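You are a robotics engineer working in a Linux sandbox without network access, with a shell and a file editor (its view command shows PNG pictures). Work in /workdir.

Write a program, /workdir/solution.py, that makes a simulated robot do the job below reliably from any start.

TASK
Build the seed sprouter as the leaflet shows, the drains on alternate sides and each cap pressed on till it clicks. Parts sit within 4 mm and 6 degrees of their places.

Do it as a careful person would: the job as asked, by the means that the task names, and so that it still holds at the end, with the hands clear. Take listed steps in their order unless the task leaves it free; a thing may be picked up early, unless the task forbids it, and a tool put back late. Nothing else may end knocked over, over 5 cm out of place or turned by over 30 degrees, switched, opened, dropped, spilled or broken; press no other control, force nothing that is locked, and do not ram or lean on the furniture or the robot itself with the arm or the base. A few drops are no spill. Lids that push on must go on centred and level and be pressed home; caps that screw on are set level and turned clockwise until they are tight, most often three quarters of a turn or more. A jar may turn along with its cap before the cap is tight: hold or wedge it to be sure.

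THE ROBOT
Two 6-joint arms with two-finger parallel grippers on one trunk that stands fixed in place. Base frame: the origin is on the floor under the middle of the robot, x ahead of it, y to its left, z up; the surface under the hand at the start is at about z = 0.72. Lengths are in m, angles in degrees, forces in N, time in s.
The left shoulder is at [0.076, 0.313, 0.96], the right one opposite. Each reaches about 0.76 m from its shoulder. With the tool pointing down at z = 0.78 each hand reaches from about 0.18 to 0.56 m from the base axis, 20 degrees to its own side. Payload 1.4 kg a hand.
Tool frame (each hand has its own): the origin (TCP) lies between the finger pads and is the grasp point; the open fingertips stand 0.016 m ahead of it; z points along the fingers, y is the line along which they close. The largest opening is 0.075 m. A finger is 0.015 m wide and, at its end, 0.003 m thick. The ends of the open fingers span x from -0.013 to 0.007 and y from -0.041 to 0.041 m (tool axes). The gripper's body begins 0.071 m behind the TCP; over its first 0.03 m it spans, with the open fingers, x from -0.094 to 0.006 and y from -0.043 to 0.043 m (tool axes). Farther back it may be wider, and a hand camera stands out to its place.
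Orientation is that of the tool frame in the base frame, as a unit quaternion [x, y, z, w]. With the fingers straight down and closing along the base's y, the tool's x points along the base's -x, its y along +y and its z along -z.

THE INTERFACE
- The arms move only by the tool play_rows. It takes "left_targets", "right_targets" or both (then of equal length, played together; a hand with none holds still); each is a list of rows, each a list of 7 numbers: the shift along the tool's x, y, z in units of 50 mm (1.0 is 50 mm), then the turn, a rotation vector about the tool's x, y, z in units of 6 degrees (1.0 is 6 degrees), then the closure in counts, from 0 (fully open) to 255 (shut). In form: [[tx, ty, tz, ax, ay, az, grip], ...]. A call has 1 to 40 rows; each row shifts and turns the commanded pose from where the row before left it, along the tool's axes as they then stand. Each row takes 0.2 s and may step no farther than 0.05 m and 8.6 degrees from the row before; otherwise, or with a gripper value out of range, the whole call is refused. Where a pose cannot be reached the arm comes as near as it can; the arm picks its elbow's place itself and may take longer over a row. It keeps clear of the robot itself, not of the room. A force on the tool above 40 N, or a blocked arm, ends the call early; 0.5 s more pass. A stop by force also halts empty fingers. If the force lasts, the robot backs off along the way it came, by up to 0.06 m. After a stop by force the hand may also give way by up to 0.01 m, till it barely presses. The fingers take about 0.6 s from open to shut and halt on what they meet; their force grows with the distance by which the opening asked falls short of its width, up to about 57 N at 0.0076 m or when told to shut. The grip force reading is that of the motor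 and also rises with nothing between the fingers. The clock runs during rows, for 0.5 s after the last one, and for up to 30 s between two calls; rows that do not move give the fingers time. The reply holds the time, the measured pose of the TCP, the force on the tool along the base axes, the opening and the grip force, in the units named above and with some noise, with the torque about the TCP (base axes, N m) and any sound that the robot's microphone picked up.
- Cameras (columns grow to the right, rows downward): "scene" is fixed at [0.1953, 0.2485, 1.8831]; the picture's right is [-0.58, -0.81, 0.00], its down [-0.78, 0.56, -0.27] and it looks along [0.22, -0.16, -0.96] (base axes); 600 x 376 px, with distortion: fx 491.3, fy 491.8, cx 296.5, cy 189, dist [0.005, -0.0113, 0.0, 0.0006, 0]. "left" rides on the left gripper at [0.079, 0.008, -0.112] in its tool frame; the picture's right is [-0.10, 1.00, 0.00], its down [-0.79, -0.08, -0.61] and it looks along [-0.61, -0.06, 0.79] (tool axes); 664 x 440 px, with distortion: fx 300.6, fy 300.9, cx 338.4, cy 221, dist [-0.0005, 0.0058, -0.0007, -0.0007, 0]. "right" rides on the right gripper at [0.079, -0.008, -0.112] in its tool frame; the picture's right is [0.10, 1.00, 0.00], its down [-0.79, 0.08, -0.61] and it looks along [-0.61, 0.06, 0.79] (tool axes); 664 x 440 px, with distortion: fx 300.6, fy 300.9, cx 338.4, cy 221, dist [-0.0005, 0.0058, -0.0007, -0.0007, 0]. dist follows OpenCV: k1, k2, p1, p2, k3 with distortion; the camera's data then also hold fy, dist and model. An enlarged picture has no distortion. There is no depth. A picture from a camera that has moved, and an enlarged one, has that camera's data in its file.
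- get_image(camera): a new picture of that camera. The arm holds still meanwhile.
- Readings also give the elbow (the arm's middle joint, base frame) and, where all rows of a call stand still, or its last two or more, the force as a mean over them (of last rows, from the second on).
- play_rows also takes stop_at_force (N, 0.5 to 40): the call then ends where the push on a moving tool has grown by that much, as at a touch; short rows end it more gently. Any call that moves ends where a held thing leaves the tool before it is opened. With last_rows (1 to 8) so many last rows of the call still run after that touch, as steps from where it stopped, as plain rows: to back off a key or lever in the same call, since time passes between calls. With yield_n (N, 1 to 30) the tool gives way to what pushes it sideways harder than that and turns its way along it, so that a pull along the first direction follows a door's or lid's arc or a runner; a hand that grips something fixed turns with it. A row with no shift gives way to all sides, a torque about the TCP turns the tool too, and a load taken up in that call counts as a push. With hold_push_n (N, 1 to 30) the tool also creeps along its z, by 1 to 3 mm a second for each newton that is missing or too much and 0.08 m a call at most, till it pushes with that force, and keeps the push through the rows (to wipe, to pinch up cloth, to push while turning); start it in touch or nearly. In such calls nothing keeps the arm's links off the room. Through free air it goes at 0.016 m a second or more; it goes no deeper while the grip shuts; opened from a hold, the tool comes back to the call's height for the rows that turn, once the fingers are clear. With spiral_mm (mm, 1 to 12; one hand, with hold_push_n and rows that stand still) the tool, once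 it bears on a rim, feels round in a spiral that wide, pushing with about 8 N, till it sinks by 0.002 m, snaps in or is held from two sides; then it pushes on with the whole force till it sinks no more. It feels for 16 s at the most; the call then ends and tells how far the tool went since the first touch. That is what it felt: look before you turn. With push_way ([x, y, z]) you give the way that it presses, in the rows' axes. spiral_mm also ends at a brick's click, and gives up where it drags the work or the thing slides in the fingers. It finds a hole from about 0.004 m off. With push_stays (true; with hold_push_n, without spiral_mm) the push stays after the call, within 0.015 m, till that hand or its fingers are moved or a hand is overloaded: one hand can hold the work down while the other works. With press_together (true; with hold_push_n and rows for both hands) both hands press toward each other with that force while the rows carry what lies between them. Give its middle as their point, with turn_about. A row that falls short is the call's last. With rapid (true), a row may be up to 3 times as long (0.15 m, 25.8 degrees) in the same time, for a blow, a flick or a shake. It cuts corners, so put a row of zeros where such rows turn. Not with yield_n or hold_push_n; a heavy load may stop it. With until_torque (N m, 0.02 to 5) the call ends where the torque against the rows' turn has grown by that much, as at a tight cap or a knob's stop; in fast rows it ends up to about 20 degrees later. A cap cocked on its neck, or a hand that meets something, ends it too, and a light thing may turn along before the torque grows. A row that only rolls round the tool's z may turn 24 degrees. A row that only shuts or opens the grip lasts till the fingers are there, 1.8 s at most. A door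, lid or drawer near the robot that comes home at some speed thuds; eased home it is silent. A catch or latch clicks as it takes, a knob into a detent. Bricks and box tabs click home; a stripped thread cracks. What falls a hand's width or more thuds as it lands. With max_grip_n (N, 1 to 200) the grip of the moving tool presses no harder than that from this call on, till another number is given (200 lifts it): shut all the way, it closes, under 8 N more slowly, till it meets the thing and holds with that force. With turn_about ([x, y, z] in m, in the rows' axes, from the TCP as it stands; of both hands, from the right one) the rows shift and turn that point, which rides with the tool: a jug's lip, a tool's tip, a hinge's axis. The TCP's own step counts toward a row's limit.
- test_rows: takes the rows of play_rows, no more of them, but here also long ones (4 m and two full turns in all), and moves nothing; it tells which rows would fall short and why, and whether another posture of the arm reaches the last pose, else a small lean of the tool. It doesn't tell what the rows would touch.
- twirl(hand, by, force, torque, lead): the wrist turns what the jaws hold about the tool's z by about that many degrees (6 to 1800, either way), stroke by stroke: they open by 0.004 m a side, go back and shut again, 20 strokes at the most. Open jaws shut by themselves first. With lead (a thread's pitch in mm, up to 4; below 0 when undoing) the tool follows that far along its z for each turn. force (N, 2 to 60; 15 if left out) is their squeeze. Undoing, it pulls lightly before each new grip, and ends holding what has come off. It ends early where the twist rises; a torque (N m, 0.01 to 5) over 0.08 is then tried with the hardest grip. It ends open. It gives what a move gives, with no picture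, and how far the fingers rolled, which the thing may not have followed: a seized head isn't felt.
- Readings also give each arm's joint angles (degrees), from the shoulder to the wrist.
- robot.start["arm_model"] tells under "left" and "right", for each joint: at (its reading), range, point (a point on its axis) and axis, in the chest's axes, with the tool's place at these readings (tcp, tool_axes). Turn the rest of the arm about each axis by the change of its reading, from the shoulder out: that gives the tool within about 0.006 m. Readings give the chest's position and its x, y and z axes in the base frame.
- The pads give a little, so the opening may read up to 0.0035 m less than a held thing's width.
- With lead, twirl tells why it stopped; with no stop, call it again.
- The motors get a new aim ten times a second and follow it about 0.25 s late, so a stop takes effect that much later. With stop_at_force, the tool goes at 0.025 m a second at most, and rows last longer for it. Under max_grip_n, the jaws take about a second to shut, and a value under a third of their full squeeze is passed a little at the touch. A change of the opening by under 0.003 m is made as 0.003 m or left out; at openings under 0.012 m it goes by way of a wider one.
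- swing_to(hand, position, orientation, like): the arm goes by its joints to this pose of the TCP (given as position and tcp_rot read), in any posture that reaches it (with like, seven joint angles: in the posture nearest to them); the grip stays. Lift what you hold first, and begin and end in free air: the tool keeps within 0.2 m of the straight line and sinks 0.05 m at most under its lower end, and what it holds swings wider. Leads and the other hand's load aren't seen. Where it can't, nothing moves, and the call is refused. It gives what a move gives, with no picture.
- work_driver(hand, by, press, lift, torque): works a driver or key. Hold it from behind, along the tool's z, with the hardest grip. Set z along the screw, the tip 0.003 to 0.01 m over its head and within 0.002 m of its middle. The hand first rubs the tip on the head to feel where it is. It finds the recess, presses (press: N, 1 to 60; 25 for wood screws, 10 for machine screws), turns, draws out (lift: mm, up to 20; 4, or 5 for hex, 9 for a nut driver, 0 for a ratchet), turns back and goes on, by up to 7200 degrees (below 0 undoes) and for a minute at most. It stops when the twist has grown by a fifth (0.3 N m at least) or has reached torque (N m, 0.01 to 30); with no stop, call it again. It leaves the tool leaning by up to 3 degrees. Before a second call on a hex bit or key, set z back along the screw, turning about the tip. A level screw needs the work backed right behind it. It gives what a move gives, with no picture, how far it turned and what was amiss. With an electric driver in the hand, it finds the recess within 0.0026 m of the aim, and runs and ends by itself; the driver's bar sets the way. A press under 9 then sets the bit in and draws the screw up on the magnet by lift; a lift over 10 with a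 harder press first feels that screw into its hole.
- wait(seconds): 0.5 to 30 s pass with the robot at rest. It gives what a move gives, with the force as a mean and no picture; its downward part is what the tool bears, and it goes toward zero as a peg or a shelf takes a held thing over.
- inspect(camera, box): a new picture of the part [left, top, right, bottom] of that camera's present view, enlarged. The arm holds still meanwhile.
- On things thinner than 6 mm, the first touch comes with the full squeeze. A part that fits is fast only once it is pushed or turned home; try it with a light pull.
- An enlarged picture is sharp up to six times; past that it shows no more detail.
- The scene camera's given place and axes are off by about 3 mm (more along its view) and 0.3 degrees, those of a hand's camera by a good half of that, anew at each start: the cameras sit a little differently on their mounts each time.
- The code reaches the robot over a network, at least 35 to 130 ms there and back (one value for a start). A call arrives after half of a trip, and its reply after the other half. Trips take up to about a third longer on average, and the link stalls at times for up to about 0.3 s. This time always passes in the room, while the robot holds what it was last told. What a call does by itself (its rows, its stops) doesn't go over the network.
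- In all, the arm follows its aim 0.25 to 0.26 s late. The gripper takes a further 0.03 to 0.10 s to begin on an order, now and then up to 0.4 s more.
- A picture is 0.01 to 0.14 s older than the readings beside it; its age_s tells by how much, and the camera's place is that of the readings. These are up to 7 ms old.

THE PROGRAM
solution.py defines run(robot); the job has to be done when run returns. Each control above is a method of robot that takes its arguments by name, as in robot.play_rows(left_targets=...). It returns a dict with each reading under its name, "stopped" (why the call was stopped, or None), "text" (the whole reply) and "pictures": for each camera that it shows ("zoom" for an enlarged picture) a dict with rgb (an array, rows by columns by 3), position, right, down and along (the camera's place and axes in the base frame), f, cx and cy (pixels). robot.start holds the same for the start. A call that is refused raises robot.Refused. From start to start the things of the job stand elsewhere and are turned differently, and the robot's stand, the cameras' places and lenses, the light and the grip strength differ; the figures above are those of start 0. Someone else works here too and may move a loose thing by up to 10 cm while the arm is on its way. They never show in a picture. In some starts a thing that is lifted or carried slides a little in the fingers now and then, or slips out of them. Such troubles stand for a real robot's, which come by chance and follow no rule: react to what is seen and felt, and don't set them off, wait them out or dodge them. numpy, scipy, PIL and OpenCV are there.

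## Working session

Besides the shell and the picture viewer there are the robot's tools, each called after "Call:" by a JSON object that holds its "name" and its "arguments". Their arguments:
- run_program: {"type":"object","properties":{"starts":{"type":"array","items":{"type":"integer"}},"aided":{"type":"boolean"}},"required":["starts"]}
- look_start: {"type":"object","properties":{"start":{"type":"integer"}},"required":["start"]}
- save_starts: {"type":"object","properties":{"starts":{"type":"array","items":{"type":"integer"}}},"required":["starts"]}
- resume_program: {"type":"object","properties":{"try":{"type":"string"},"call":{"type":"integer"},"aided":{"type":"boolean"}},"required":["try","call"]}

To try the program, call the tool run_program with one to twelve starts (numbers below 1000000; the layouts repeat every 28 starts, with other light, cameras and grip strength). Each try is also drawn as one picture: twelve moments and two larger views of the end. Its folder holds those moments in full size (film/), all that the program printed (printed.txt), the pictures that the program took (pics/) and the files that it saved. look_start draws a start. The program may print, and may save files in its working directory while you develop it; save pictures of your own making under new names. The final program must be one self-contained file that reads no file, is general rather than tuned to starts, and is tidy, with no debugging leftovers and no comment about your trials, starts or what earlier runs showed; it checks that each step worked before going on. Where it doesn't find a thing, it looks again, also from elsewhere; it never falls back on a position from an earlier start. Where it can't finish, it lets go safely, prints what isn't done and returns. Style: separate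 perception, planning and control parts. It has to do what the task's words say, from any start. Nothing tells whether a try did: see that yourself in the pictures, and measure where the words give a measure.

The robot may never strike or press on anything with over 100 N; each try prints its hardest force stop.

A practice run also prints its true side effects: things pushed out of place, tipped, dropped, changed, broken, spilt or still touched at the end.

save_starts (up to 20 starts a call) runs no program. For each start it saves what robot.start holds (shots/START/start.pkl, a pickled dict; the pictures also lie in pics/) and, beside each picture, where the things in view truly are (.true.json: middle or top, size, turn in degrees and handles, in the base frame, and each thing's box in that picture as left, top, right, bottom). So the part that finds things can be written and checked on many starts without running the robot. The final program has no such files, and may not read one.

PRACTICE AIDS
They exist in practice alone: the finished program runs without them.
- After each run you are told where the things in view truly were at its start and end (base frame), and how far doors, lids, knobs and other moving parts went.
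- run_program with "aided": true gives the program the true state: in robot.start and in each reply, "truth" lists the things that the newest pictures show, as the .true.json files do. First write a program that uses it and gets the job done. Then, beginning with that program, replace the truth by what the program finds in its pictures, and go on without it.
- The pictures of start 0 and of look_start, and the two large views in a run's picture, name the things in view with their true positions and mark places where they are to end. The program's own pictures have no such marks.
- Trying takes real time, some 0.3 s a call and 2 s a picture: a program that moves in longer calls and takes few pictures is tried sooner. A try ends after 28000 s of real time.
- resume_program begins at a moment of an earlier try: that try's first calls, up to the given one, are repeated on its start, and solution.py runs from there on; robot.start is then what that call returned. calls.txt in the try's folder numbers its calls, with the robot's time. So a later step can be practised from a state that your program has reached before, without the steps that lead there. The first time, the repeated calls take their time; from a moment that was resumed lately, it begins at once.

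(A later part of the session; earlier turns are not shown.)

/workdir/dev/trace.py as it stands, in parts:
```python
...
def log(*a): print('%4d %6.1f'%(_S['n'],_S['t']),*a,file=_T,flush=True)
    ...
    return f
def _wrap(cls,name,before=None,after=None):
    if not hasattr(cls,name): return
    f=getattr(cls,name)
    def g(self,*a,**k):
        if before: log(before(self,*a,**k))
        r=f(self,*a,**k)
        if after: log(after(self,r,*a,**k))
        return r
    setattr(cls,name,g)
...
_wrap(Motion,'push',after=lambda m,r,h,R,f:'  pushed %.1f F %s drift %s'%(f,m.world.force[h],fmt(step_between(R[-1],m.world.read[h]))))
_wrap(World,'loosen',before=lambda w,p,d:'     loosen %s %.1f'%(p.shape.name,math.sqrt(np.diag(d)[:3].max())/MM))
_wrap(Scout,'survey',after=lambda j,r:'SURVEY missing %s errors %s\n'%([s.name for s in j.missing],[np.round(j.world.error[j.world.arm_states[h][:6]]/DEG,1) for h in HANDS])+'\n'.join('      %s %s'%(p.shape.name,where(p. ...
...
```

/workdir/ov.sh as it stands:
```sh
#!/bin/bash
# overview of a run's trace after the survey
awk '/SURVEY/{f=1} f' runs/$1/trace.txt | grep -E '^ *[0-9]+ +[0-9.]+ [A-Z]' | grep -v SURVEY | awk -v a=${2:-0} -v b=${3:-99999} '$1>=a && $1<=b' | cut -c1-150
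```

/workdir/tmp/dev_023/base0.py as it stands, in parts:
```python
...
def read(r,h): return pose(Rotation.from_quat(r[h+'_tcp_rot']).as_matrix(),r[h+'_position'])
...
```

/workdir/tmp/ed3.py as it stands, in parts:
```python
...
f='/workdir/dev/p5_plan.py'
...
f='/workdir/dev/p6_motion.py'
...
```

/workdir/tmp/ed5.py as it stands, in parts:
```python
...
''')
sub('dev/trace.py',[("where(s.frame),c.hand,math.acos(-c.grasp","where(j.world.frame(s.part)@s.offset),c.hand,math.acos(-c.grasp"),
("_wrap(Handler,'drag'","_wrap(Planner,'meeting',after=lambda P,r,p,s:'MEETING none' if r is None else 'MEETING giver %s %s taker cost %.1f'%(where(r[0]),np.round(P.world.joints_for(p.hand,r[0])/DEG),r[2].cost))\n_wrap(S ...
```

```bash
cd /workdir && python3 - <<'EOF'
s=open('dev/trace.py').read()
s=s.replace("""        if before: log(before(self,*a,**k))
        r=f(self,*a,**k)
        if after: log(after(self,r,*a,**k))
""","""        if before: _safe(before,self,*a,**k)
        r=f(self,*a,**k)
        if after: _safe(after,self,r,*a,**k)
""").replace("def _wrap(cls","""def _safe(f,*a,**k):
    try: log(f(*a,**k))
    except Exception as e: log('TRACE ERROR',repr(e))
def _wrap(cls""").replace("lambda w,p,d:'     loosen","lambda w,p,d,*a:'     loosen")
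open('dev/trace.py','w').write(s)
EOF
./ov.sh 027_start52 | head -40;  ./ov.sh 027_start43 | head -20; ./ov.sh 027_start51 | head
```

```text
  66   49.2 DRAG siphon cap (718,598,-0.0 y0.0 t0.0) left lean 66 cost 5.0 to (677,579,-0.0 y0.0 t0.0)
  78   67.9 FORGET siphon cap (719,599,-0.0 y0.0 t0.0)
  80   67.9 ADD siphon cap (712,594,9.8 y-155.8 t89.5) 
  80   67.9 TAKE seed tray (546,266,-0.0 y-73.7 t0.0) left lean 10 cost 1.1 
  84   75.0 FORGET seed tray (341,403,0.0 y-125.2 t0.0)
  84   75.0 MISHAP the seed tray has been moved
  98   81.9 ADD seed tray (340,403,0.0 y-125.2 t0.0) 
  98   81.9 MAKE ROOM [0.71 0.59 0.73] 0.14
  98   81.9 TAKE seed tray (546,266,0.0 y-73.7 t0.0) left lean 10 cost 1.2 
 104   95.0 FORGET seed tray (340,403,-0.0 y-125.2 t0.0)
 104   95.0 MISHAP the seed tray has been moved
 118  102.1 ADD seed tray (340,403,0.0 y-125.2 t0.0) 
 118  102.1 MAKE ROOM [0.71 0.59 0.73] 0.14
 118  102.1 TAKE seed tray (546,266,0.0 y-73.6 t0.1) left lean 10 cost 1.1 
 124  115.3 FORGET seed tray (340,403,-0.0 y-125.2 t0.0)
 124  115.3 MISHAP the seed tray has been moved
 138  122.5 ADD seed tray (340,403,0.0 y-125.2 t0.0) 
 138  122.5 MAKE ROOM [0.71 0.59 0.73] 0.14
 138  122.5 TAKE seed tray (320,647,-0.0 y-0.2 t0.0) left lean 0 cost 1.8 
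 142  136.7 FORGET vent cap (511,532,0.0 y0.0 t0.0)
 142  136.7 MISHAP the vent cap has been moved
 160  145.2 ADD vent cap (510,532,0.0 y-0.0 t0.0) 
 160  145.2 TAKE seed tray (546,266,0.0 y-73.6 t0.1) left lean 10 cost 1.5 
 166  149.7 FORGET seed tray (340,402,-0.0 y-125.0 t0.0)
 166  149.7 MISHAP the seed tray has been moved
 180  156.3 ADD seed tray (340,402,0.0 y-125.1 t0.0) 
 180  156.3 TAKE seed tray (340,402,0.0 y-125.1 t0.0) left lean 10 cost 1.4 
 193  172.0 INSTALL seed tray on (474,99,0.0 y-0.1 t0.0)
 213  192.1 DONE seed tray rel [0.1 -0.4 0.2|0.0 -0.1 -0.0] at (474,99,39.2 y-90.1 t0.1)
 213  192.1 MAKE ROOM [0.71 0.59 0.73] 0.14
 213  192.1 TAKE divider (446,-280,7.8 y81.3 t0.0) right lean 38 cost 2.5 
 223  210.9 ADD divider (446,-280,7.8 y81.3 t0.0) 
 224  213.0 INSTALL divider on (473,99,39.2 y-90.1 t0.1)
 255  243.2 DONE divider rel [1.0 1.2 0.4|-1.2 -0.1 0.2] at (475,100,50.5 y90.0 t1.2)
 255  243.2 MAKE ROOM [0.71 0.59 0.73] 0.14
 255  243.2 TAKE siphon cap (298,158,0.0 y0.0 t0.0) left lean 10 cost 1.7 
 266  265.1 INSTALL siphon cap on (474,99,39.2 y-90.2 t0.1)
 294  294.8 Traceback (most recent call last):
 294  294.8 END cpu 75
 158  140.2 ADD divider holder (403,-313,0.0 y120.1 t0.0) 
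 158  140.2 DRAG siphon cap (727,544,-0.0 y-0.0 t0.0) left lean 62 cost 4.4 to (685,529,-0.0 y-0.0 t0.0)
 161  150.3 FORGET siphon cap (727,544,-0.0 y-0.0 t0.0)
 161  150.3 MISHAP the siphon cap is not where it was
 163  150.3 ADD siphon cap (729,550,0.0 y-0.0 t0.0) 
 163  150.3 DRAG siphon cap (729,550,0.0 y-0.0 t0.0) left lean 62 cost 4.6 to (687,534,0.0 y-0.0 t0.0)
 172  162.0 FORGET siphon cap (729,548,0.0 y-0.0 t0.0)
 174  162.0 ADD siphon cap (727,546,0.0 y0.0 t0.0) 
 174  162.0 TAKE seed tray (435,218,0.0 y-99.9 t0.0) left lean 10 cost 1.5 
 186  176.4 INSTALL seed tray on (471,50,-0.1 y90.1 t0.0)
 206  196.0 DONE seed tray rel [-0.1 -0.2 -0.1|0.3 -0.0 0.0] at (471,50,38.8 y-89.8 t0.3)
 206  196.0 DRAG siphon cap (727,545,0.0 y0.0 t0.0) left lean 62 cost 4.4 to (685,530,0.0 y0.0 t0.0)
 218  217.6 FORGET siphon cap (727,546,0.0 y0.0 t0.0)
 220  217.6 ADD siphon cap (726,544,0.0 y0.0 t0.0) 
 220  217.6 TAKE divider (383,-278,8.0 y120.1 t0.0) right lean 30 cost 2.0 
 230  232.2 ADD divider (382,-278,7.9 y120.1 t0.0) 
 232  234.3 INSTALL divider on (470,50,38.9 y-89.8 t0.3)
 269  267.9 DONE divider rel [0.3 0.0 0.2|-1.4 -0.0 0.1] at (471,51,49.9 y90.2 t1.2)
 269  267.9 DRAG siphon cap (726,544,0.0 y0.0 t0.0) left lean 62 cost 4.4 to (684,529,0.0 y0.0 t0.0)
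 280  286.9 FORGET siphon cap (726,546,0.0 y0.0 t0.0)
  60   46.5 TAKE seed tray (416,434,0.0 y-91.9 t0.0) left lean 0 cost 1.0 
  63   52.0 FORGET seed tray (416,434,0.0 y-91.9 t0.0)
  63   52.0 MISHAP the seed tray is not where it was
  77   58.3 ADD seed tray (364,446,0.0 y-91.7 t0.0) 
  77   58.3 TAKE seed tray (364,446,0.0 y-91.7 t0.0) left lean 0 cost 1.7 
  91   76.0 INSTALL seed tray on (423,101,0.0 y0.1 t0.0)
 110   96.4 DONE seed tray rel [-0.9 -0.4 0.2|0.0 -0.0 -0.1] at (422,101,39.2 y-90.0 t0.0)
 110   96.4 TAKE divider (400,-134,7.9 y56.1 t0.0) left lean 20 cost 1.8 
 122  113.8 ADD divider (400,-134,7.8 y56.1 t0.0) 
 124  116.0 INSTALL divider on (421,101,39.3 y-90.0 t0.0)
```

```bash
cd /workdir && cat build.sh && wc -l dev/p*_*.py dev/trace.py && ls runs | tail -30
```

```text
#!/bin/bash
# build.sh [final|extra.py]
cd /workdir/dev
python3 - "$@" <<'P'
import glob,sys
s='\n\n\n'.join(open(f).read().strip('\n') for f in sorted(glob.glob('p[0-9]*_*.py')))+'\n'
if sys.argv[1:]!=['final']:
    for f in sys.argv[1:]: s+='\n\n'+open(f).read()
    s+=open('trace.py').read()
open('/workdir/solution.py','w').write(s); compile(s,'solution.py','exec'); print(len(s.split('\n')),'lines')
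P
   503 dev/p1_geometry.py
   250 dev/p2_fit.py
   164 dev/p3_find.py
   465 dev/p4_world.py
   440 dev/p5_plan.py
   113 dev/p6_motion.py
   518 dev/p7_job.py
    90 dev/trace.py
  2543 total
023_start16
023_start17
023_start18
023_start19
023_start20
023_start21
023_start22
023_start23
023_start24
023_start25
025_start15
025_start19
025_start24
025_start8
026_start15
026_start19
026_start24
026_start8
027_start42
027_start43
027_start44
027_start45
027_start46
027_start47
027_start48
027_start49
027_start50
027_start51
027_start52
027_start53
```

```bash
cd /workdir && cat dev/p7_job.py
```

```text
# Poses to look from: swing toward the arm's own side, distance from its axis, height and lean.
VIEWPOINTS = {"left": ((-42, 0.25, 1.0, 3), (-12, 0.23, 1.01, 0), (22, 0.22, 1.01, 0), (14, 0.40, 1.0, 15), (-12, 0.42, 1.0, 15),
                       (-35, 0.42, 1.0, 15)),
              "right": ((-40, 0.25, 1.0, 3), (-28, 0.42, 1.0, 15), (0, 0.42, 1.0, 15), (-5, 0.23, 1.01, 0))}
PARKED = (10, 0.23, 0.99, 10)
KIT = [DISH, SEED_TRAY, SEED_TRAY, SEED_TRAY, WATER_TRAY, LID, holder_shape(HOLDER_SLOTS), VENT_CAP] + [SIPHON_CAP] * 4


def viewpoint(hand, swing, distance, z, lean):
    heading = ARMS[hand].side * swing * DEG
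    return tool_pose(np.r_[ARMS[hand].base[:2] + distance * rot_z(heading)[:2, 0], z], heading, lean * DEG)


class Scout:
    """Moves the cameras about to find the kit's parts, and to find them again when they are gone."""

    def __init__(self, world, eyes, planner, motion):
        self.world, self.eyes, self.planner, self.motion = world, eyes, planner, motion
        self.missing, self.fallen = list(KIT), False
        self.last_loss = np.array([0.5, 0.0, TABLE])
        self.dice = np.random.default_rng(0)

    def park(self, hand):
        self.motion.travel(hand, viewpoint(hand, *PARKED))

    def scan(self, camera, wanted=None):
        for shape in self.eyes.scan(camera, wanted or self.missing, self.fallen):
            self.missing.remove(shape)
        self.fallen &= bool(self.missing)
        self.planner.mark_ground()

    def scan_from(self, hand, view):
        try:
            self.park(other_hand(hand))
            self.motion.grip(hand, 0.0)
            self.motion.travel(hand, viewpoint(hand, *view))
        except Mishap as mishap:
            print(mishap)
        self.scan(hand)

    def survey(self):
        """Looks over the whole table. The dish, as the scene camera sees it, gives the hands' cameras a first bearing."""
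        for hand in HANDS:
            self.motion.grip(hand, 0.0)
            self.park(hand)
        if DISH in self.missing:
            self.scan("scene", [DISH])
        for hand in HANDS:
            for view in VIEWPOINTS[hand]:
                self.scan_from(hand, view)
        self.park("right")
        for part in self.world.parts:
            if part.shape in (DISH, *TRAYS):
                self.eyes.look("scene", part)

    def search(self):
        """Looks for what is missing: from where the cameras are, from the viewpoints, and from near them."""
        def remoteness(choice):
            camera = self.world.lens[choice[0]].moved(viewpoint(choice[0], *choice[1]) @ self.world.mount(choice[0]))
            return length(camera.project(self.last_loss) - camera.centre) + 1000 * length(camera.eye - self.last_loss)

        for camera in HANDS + ("scene",):
            if self.missing:
                self.scan(camera)
        choices = sorted(((hand, view) for hand in HANDS for view in VIEWPOINTS[hand] if not self.world.held(hand)), key=remoteness)
        for stray in (0, 1):
            for hand, view in choices:
                if self.missing:
                    self.scan_from(hand, view + stray * self.dice.uniform(-1, 1, 4) * (14, 0.04, 0.0, 6))
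            if self.missing:
                self.fallen = True
                self.scan("scene")

    def forget(self, part):
        """Counts the part as missing. Unless it stood on the table and can't topple, it may now lie any way round."""
        self.last_loss = (self.world.frame(part)[:3, 3] + part.picked_at) / 2 if part.hand else part.frame[:3, 3]
        self.fallen |= bool(part.hand) or part.shape in CAPS or self.last_loss[2] > TABLE + 3 * MM or tilt_of(part.frame) > 2 * DEG
        self.world.parts.remove(part)
        self.missing.append(kind_of(part.shape))

    def find_stack(self, camera, top):
        """Looks for the stack, which is not where it was."""
        if not any(self.eyes.follow(eye, top) for eye in (camera, "scene", other_hand(camera))) and not top.built:
            self.forget(top)

    def check_around(self, hand, place, without):
        """Makes sure that the loose parts near a place, where the hand is about to go down, are still where they were."""
        for part in self.world.loose():
            if part is not without and length((part.frame[:3, 3] - place)[:2]) < 0.17 + part.shape.size[1] / 2:
                looks = []
                for camera in (hand, "scene", other_hand(hand)):
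                    if True not in looks and self.eyes.in_view(camera, part):
                        looks.append(self.eyes.look(camera, part, nudge(part), self.eyes.SURE))
                if False in looks and True not in looks:
                    self.forget(part)
                    raise Mishap(f"the {part.shape.name} has been moved")


class Handler:
    """Takes, drags, sets down and fits single parts, and checks each move in pictures."""

    def __init__(self, world, eyes, planner, motion, scout):
        self.world, self.eyes, self.planner, self.motion, self.scout = world, eyes, planner, motion, scout
        self.wary = True

    def approach(self, part, hand, grasp, heights):
        """Comes down to the grasp by these heights, measuring the part at each."""
        def above(height):
            return shifted(self.world.frame(part) @ grasp, height * UP)

        self.motion.travel(hand, above(heights[0]))
        for height in heights:
            within, first = 1.5 * MM + 0.07 * height, height == heights[0]
            if height < 20 * MM and self.world.vagueness(hand, part) > 4 * MM:
                self.give_up(part, f"the {part.shape.name} cannot be made out")
            for _ in range(3):
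                self.motion.settle(hand, above(height), within)
                there = self.eyes.look(hand, part, nudge(part), self.eyes.SURE if first else 0.5)
                if there is False:
                    self.give_up(part, f"the {part.shape.name} is not where it was")
                if size_of(step_between(self.world.tool(hand), above(height))) < within:
                    break
            if first and self.wary:
                self.scout.check_around(hand, above(0.0)[:3, 3], there and part)

    def give_up(self, part, reason):
        """Stops reaching for a part, which then has to be found anew unless the other hand has it."""
        if not part.hand:
            self.scout.forget(part)
        raise Mishap(reason)

    def touch_down(self, part, hand, grasp, beyond):
        """Comes down to a grasp, and aims so far beyond it that the fingertips bear lightly on something."""
        self.approach(part, hand, grasp, (PICK_HEIGHTS[-1], 25 * MM, 6 * MM))
        self.motion.inch(hand, ((part.frame @ grasp - self.world.tool(hand))[2, 3] - beyond) * UP)

    def take(self, source, carry):
        """Takes the part that the source offers, from where it stands or from the other hand, and gives it."""
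        world, motion, hand, grasps = self.world, self.motion, carry.hand, grasps_of(source.shape)
        part, giver = source.part, source.part.hand
        if not giver:
            self.scout.park(other_hand(hand))
        motion.grip(hand, grasps.approach)
        if source.shape is FLAT_DIVIDER:
            self.touch_down(part, hand, carry.grasp, 6.5 * MM)
        else:
            self.approach(part, hand, source.offset @ carry.grasp, PICK_HEIGHTS[::-1])
        motion.grip(hand, 0.0)
        if not self.holds(hand, source.shape):
            motion.grip(hand, grasps.approach)
            self.give_up(part, f"the fingers missed the {source.shape.name}")
        if source.rest:
            part.shape, part = source.rest, world.add(source.shape, part.frame @ source.offset, spread(MM, DEG))
        else:
            part.shape, part.frame = source.shape, part.frame @ source.offset
        world.pinch(part, hand, carry.grasp)
        if source.shape is FLAT_DIVIDER:
            world.loosen(part, slide(part))
        if giver:
            motion.grip(giver, grasps_of(FLAT_DIVIDER).approach)
            motion.back_off(giver, 50 * MM)
        motion.lift(hand, PICK_HEIGHTS[-1])
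        self.see_held(hand, part)
        return part

    def pass_over(self, part, seat):
        """Turns a divider that was picked up flat onto its edge, and takes it with the other hand. Tells whether there was a way."""
        meeting = self.planner.meeting(part, seat)
        if meeting:
            tool, source, carry = meeting
            self.scout.park(carry.hand)
            self.motion.travel(part.hand, tool)
            self.see_held(part.hand, part)
            self.take(source, carry)
        return bool(meeting)

    def drag(self, part, carry):
        """Draws the part over the table with the tips of the shut fingers."""
        motion, hand = self.motion, carry.hand
        self.scout.park(other_hand(hand))
        motion.grip(hand, 0.0)
        self.touch_down(part, hand, carry.grasp, 3.5 * MM)
        start = self.world.read[hand]
        motion.push(hand, [start], 3.0)
        motion.push(hand, [shifted(start, share * (carry.seat.frame - part.frame)[:3, 3]) for share in np.linspace(0, 1.1, 6)], 3.0)
        motion.lift(hand, PICK_HEIGHTS[-1])
        self.scout.forget(part)

    def holds(self, hand, shape):
        opening = self.world.opening[hand]
        return opening > 0.8 * MM and abs(opening - grasps_of(shape).width) < 3.6 * MM

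    def see_held(self, camera, part):
        """Measures a held part, which may have slid a little or far. Tells what a look tells."""
        self.feel_held(part)
        seen = self.eyes.look(camera, part, slide(part))
        return self.eyes.look(camera, part, slide(part, 2.5)) if seen is False else seen

    def feel_held(self, part):
        if not self.holds(part.hand, part.shape):
            raise Mishap(f"the {part.shape.name} slipped out")

    def miss(self, part, seat, height=0.0):
        """The step from this height over the seat to where the part is."""
        step = step_between(shifted(seat.frame, height * UP), self.world.frame(part))
        step[5] *= bool(part.shape.period)
        return step

    def proud(self, part, seat):
        """How far the highest corner of the part stands over where it should be."""
        return (apply(self.world.frame(part), part.shape.corners) - apply(seat.frame, part.shape.corners))[:, 2].max()

    def sits(self, part, seat):
        """Whether a part sits on the seat. A divider gets more leeway, since it may lean and its ends are hidden."""
        miss = axes_of(seat.frame).T @ self.miss(part, seat) * ((0.6, 0.2, 1, 1, 0.5, 1) if part.shape is DIVIDER else 1)
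        return length(miss[:2]) < 2.8 * MM and abs(self.proud(part, seat)) < 4 * MM and length(miss[3:]) < 4.5 * DEG

    def bring(self, part, seat, height, within):
        self.motion.settle(part.hand, shifted(seat.frame, height * UP) @ inverse(part.frame), within)

    def lower(self, part, seat):
        """Lowers the part till something bears it. A cap goes in short steps, so that it presses little if it catches."""
        stride, give = (2.5 * MM, 2.8 * MM) if part.shape in CAPS else (5 * MM, 4 * MM)
        for _ in range(14):
            left = self.miss(part, seat)[2]
            if left < -5 * MM or self.motion.lag(part.hand) > (1.2 * MM if left < 2 * MM else give):
                break
            self.motion.inch(part.hand, -min(stride, max(left + 0.5 * MM, 2 * MM)) * UP)

    def plumb(self, hand, base, watcher):
        """By the cap that the hand holds, draws the layers within their play till the top one is over the dish."""
        dish, creep = self.world.dish(), on_table(DISH, 1.5 * MM, 0.5 * DEG)
        for _ in range(6):
            self.world.loosen(base, creep)
            if not self.eyes.look(watcher, base, nudge(base)):
                return
            self.world.loosen(dish, creep, [part for part in self.world.parts if part.built and part is not base])
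            self.eyes.look(watcher, dish)
            offset = (dish.frame - base.frame)[:3, 3] * (1, 1, 0)
            if length(offset) < 1.2 * MM:
                return
            self.motion.inch(hand, offset * min(1.0, 3 * MM / length(offset)))

    def watch(self, part, base, watcher):
        """Measures the held part against its base, and makes sure that both are as expected."""
        self.feel_held(part)
        seen = there = None
        if part.shape not in (LID, *TRAYS) or watcher not in HANDS:
            there = self.eyes.look(part.hand, base, nudge(base))
        if part.shape not in CAPS:
            seen, there = self.eyes.compare(watcher, part, base)
        if there is False:
            self.check_base(base, watcher)
        if not seen and self.see_held(watcher, part) is False and watcher in HANDS and not self.see_held(part.hand, part):
            self.world.loosen(part, slide(part))
            raise Mishap(f"the {part.shape.name} is not seen in the fingers as expected")

    def check_base(self, base, watcher):
        if self.eyes.look(watcher, base, nudge(base)) is False and watcher in HANDS:
            self.scout.find_stack(watcher, base)
            raise Mishap(f"the {base.shape.name} is not where it was")

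    def press(self, hand):
        """Presses straight down, harder and harder, till a click is heard or the push is as hard as a cap can need."""
        line = self.world.read[hand]
        for force in np.arange(6.0, 35.0, 3.5):
            line = shifted(line, (self.world.read[hand] - line)[2, 3] * UP)
            if not self.motion.clicked and self.world.force[hand][2] < 31:
                self.motion.push(hand, [line], force)
        self.motion.push(hand, [line], 0.0)

    def let_go(self, part, seat):
        hand = part.hand
        self.world.hand_over(part, None)
        self.motion.grip(hand, grasps_of(part.shape).release)
        self.world.loosen(part, spread(MM, DEG))
        self.motion.lift(hand, seat.heights[-1])

    def carry_over(self, part, seat):
        """Carries the held part to where its way down to the seat begins."""
        self.scout.park(other_hand(part.hand))
        self.motion.travel(part.hand, shifted(seat.frame, seat.entry * UP) @ inverse(part.frame))
        self.see_held(part.hand, part)

    def set_down(self, part, seat):
        hand = part.hand
        self.carry_over(part, seat)
        if self.wary:
            self.scout.check_around(hand, seat.frame[:3, 3], part)
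        self.bring(part, seat, seat.gates[0], 1.5 * MM)
        self.lower(part, seat)
        self.let_go(part, seat)
        self.world.reset(part, levelled(part.frame, TABLE), nudge(part))
        if toppled(seat.frame) or self.eyes.look(hand, part) is False:
            self.scout.forget(part)

    def post_watcher(self, part, seat):
        """Sets the free hand where its camera sees the seat. Gives the camera that is to watch."""
        watcher = other_hand(part.hand)
        lookout = self.planner.lookout(watcher, part, seat)
        if lookout is None:
            self.scout.park(watcher)
            return "scene"
        self.motion.grip(watcher, 0.0)
        self.motion.travel(watcher, lookout)
        return watcher

    def align(self, part, seat, watcher, stops):
        """Leads the part down by these stops (height and leeway), measuring it against the base at each."""
        for height, within in stops:
            for grace in (0, 0, 0.3, 0.6, 1, 1, 1):
                self.bring(part, seat, height, 0.7 * within)
                self.watch(part, seat.base, watcher)
                if size_of(self.miss(part, seat, height), part.shape.size[1] / 2) < within + grace * MM:
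                    break
            else:
                raise Mishap(f"the {part.shape.name} does not line up")

    def insert(self, part, seat, watcher):
        """Lowers the part into its seat. Where it catches, it is lifted and lined up anew, a little farther aside each time."""
        stops = [(seat.entry, 5 * MM), (seat.gates[0] + 10 * MM, 2 * MM)]
        for count in 4 * self.planner.setbacks + np.arange(4):
            aside = pose(None, rot_z(137.5 * DEG * count)[:, 0] * math.sqrt(count % 16) * 0.45 * MM * (part.shape in CAPS and not stops))
            self.align(part, seat.moved(aside), watcher, stops + [(gate, 0.7 * MM) for gate in seat.gates])
            self.motion.clicked, stops = False, []
            self.lower(part, seat)
            if part.shape in CAPS:
                self.see_held(watcher, part)
            else:
                self.watch(part, seat.base, watcher)
            if self.proud(part, seat) < 4 * MM or self.motion.clicked:
                return
            self.motion.lift(part.hand, seat.gates[0])
            self.world.loosen(part, slide(part, 0.4))
            self.world.loosen(seat.base, on_table(seat.base.shape, 1.5 * MM, DEG))
            self.check_base(seat.base, watcher)
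        raise Mishap(f"the {part.shape.name} does not go in")

    def install(self, part, seat):
        """Fits the held part onto its seat, and checks that it sits there."""
        hand, base = part.hand, seat.base
        self.carry_over(part, seat)
        watcher = self.post_watcher(part, seat)
        self.check_base(base, watcher)
        self.insert(part, seat, watcher)
        if part.shape in CAPS:
            self.press(hand)
        fast = part.shape in CAPS and self.motion.clicked
        if fast and watcher in HANDS:
            self.plumb(hand, base, watcher)
        self.let_go(part, seat)
        self.eyes.look(watcher, base, nudge(base))
        if fast:
            self.world.reset(part, seat.frame, spread(0.5 * MM, 0.5 * DEG))
        else:
            self.check_seating(part, seat, (watcher, hand))

    def check_seating(self, part, seat, cameras):
        """Measures a part that was let go, and makes sure that it sits right."""
        for slack in (spread(2 * MM, 2 * DEG), spread(7 * MM, 7 * DEG)):
            if any([self.eyes.look(camera, part, slack) for camera in cameras]):
                break
        else:
            self.scout.forget(part)
            raise Mishap(f"the {part.shape.name} is not on its seat")
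        if part.shape in CAPS:
            raise Mishap(f"the {part.shape.name} has not clicked")
        if not self.sits(part, seat):
            raise Mishap(f"the {part.shape.name} does not sit right")


# The leaflet's steps: the part, and for a tray the side of its drain (degrees from straight ahead).
LEAFLET = [(SEED_TRAY, -90), (DIVIDER, None), (SIPHON_CAP, None), (SEED_TRAY, 90), (DIVIDER, None), (SIPHON_CAP, None),
           (SEED_TRAY, -90), (DIVIDER, None), (SIPHON_CAP, None), (WATER_TRAY, 90), (SIPHON_CAP, None),
           (LID, None), (VENT_CAP, None)]


class Job:
    """Works through the leaflet, with several attempts at each step."""

    ATTEMPTS, DRAGS = 14, 7
    PATIENCE = 2700.0

    def __init__(self, robot):
        self.world = World(robot.start)
        self.eyes, self.planner = Eyes(robot, self.world), Planner(self.world)
        self.motion = Motion(robot, self.world, self.planner)
        self.scout = Scout(self.world, self.eyes, self.planner, self.motion)
        self.handler = Handler(self.world, self.eyes, self.planner, self.motion, self.scout)
        self.stack, self.drags, self.shunted = [], 0, []

    def load(self):
        return next((part for part in self.world.parts if part.hand), None)

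    def top(self):
        """The part that the next one goes on."""
        if not self.stack and not self.world.loose(DISH):
            raise Mishap("the dish is not found")
        return (self.stack or self.world.loose(DISH))[-1]

    def clear_way(self, part):
        """Brings the part nearer, or turns it up, if it is out of reach or would be once the sprouter has grown."""
        later = [(TOWER, levelled(self.top().frame, TABLE))]
        if part.shape in (DISH, DIVIDER, *HOLDERS) or self.planner.within_reach(part.shape, part.frame, later):
            return
        if carry := self.planner.rescue(part, later):
            self.handler.set_down(self.handler.take(Source(part), carry), carry.seat)
        elif part.shape in DRAG_STANCES and self.drags < self.DRAGS and (carry := self.planner.drag(part, later)):
            self.drags += 1
            self.handler.drag(part, carry)
        if carry or self.make_room(part.frame[:3, 3], 0.14):
            self.scout.search()

    def make_room(self, place, radius):
        """Moves the nearest loose tray or lid away from a place where it may bar or hide a part. Tells whether it did."""
        later = [(TOWER, levelled(self.top().frame, TABLE))]
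        distances = {part: length((part.frame[:3, 3] - place)[:2]) for part in self.world.loose() if part.shape in (LID, *TRAYS)}
        for part in sorted(distances, key=distances.get):
            if 0 < distances[part] < radius and self.shunted.count(part.shape) < 2:
                self.shunted.append(part.shape)
                if carry := self.planner.rescue(part, later, [(part.shape, part.frame), (SIPHON_CAP, upright(*place[:2], TABLE))]):
                    self.handler.set_down(self.handler.take(Source(part), carry), carry.seat)
                    return True
        return False

    def attempt(self, shape, side):
        """Brings a step of the leaflet nearer to its end. Tells whether it is done."""
        self.scout.search()
        if not self.load():
            if self.scout.fallen and self.make_room(self.scout.last_loss, 0.2):
                self.scout.search()
            for part in self.world.loose():
                if part in self.world.parts and (self.planner.setbacks < 4 or kind_of(part.shape) is shape):
                    self.clear_way(part)
        part, goal = self.load(), seat_on(self.top(), shape, side)
        for loose, turn in itertools.product(self.world.loose(shape), grasps_of(shape).turns):
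            if shape not in CAPS and self.handler.sits(loose, goal.moved(turn)):
                return self.tick_off(loose)
        if part:
            seat = None if self.planner.setbacks % 4 == 3 and part.shape is not DIVIDER else goal
        else:
            source, carry = self.planner.fetch(shape, goal)
            if not carry:
                for part in self.world.loose(shape):
                    self.make_room(part.frame[:3, 3], 0.18)
                raise Mishap(f"no {shape.name} is within reach")
            part, seat = self.handler.take(source, carry), carry.seat
        if seat and part.shape is FLAT_DIVIDER and shape is DIVIDER and self.handler.pass_over(part, goal):
            seat = goal
        seat = seat and part.shape is shape and self.planner.placing(part, [seat])
        if seat and seat.base:
            self.handler.install(part, seat)
            return self.tick_off(part)
        self.put_away(part, seat)
        return False

    def tick_off(self, part):
        """Counts a part as built in."""
        self.top().built = part.built = True
        self.stack += [part] * (part.shape in (LID, *TRAYS))
        return True

    def put_away(self, part, seat=None):
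        """Sets the held part down on the table."""
        seat = seat or self.planner.resting(part)
        if not seat:
            raise Mishap(f"there is no free place for the {part.shape.name}")
        self.handler.set_down(part, seat)

    def recover(self):
        """Notes what has left the fingers, and gets the hands clear."""
        for hand in HANDS:
            part = self.world.held(hand)
            if part and not self.handler.holds(hand, part.shape):
                self.scout.forget(part)
            if self.planner.clearance(hand) < 15 * MM:
                self.motion.lift(hand, 55 * MM)

    def persist(self, action, attempts, until=np.inf):
        """Repeats an action, recovering from mishaps, till it tells that it is done or the time is up. Tells whether it did."""
        troubled, setbacks = False, 0
        for _ in range(attempts):
            if self.world.time > until:
                break
            self.handler.wary = setbacks < attempts // 2
            self.planner.reconsider(setbacks)
            try:
                if troubled:
                    self.recover()
                troubled = False
                if action():
                    return True
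            except Mishap as mishap:
                print(mishap)
                troubled, setbacks = True, setbacks + 1
        return False

    def finish(self):
        """Sets down what is still held, and takes both hands away."""
        if self.load():
            self.put_away(self.load())
        for hand in HANDS:
            self.scout.park(hand)
        return True

    def run(self):
        self.persist(lambda: self.scout.survey() or True, 2)
        for index, (shape, side) in enumerate(LEAFLET):
            if not self.persist(lambda: self.attempt(shape, side), self.ATTEMPTS, self.PATIENCE):
                print("Not done:", ", ".join(shape.name for shape, _ in LEAFLET[index:]))
                break
        else:
            print("The sprouter is built.")
        self.persist(lambda: self.recover() or self.finish(), 3)


def run(robot):
    Job(robot).run()
```

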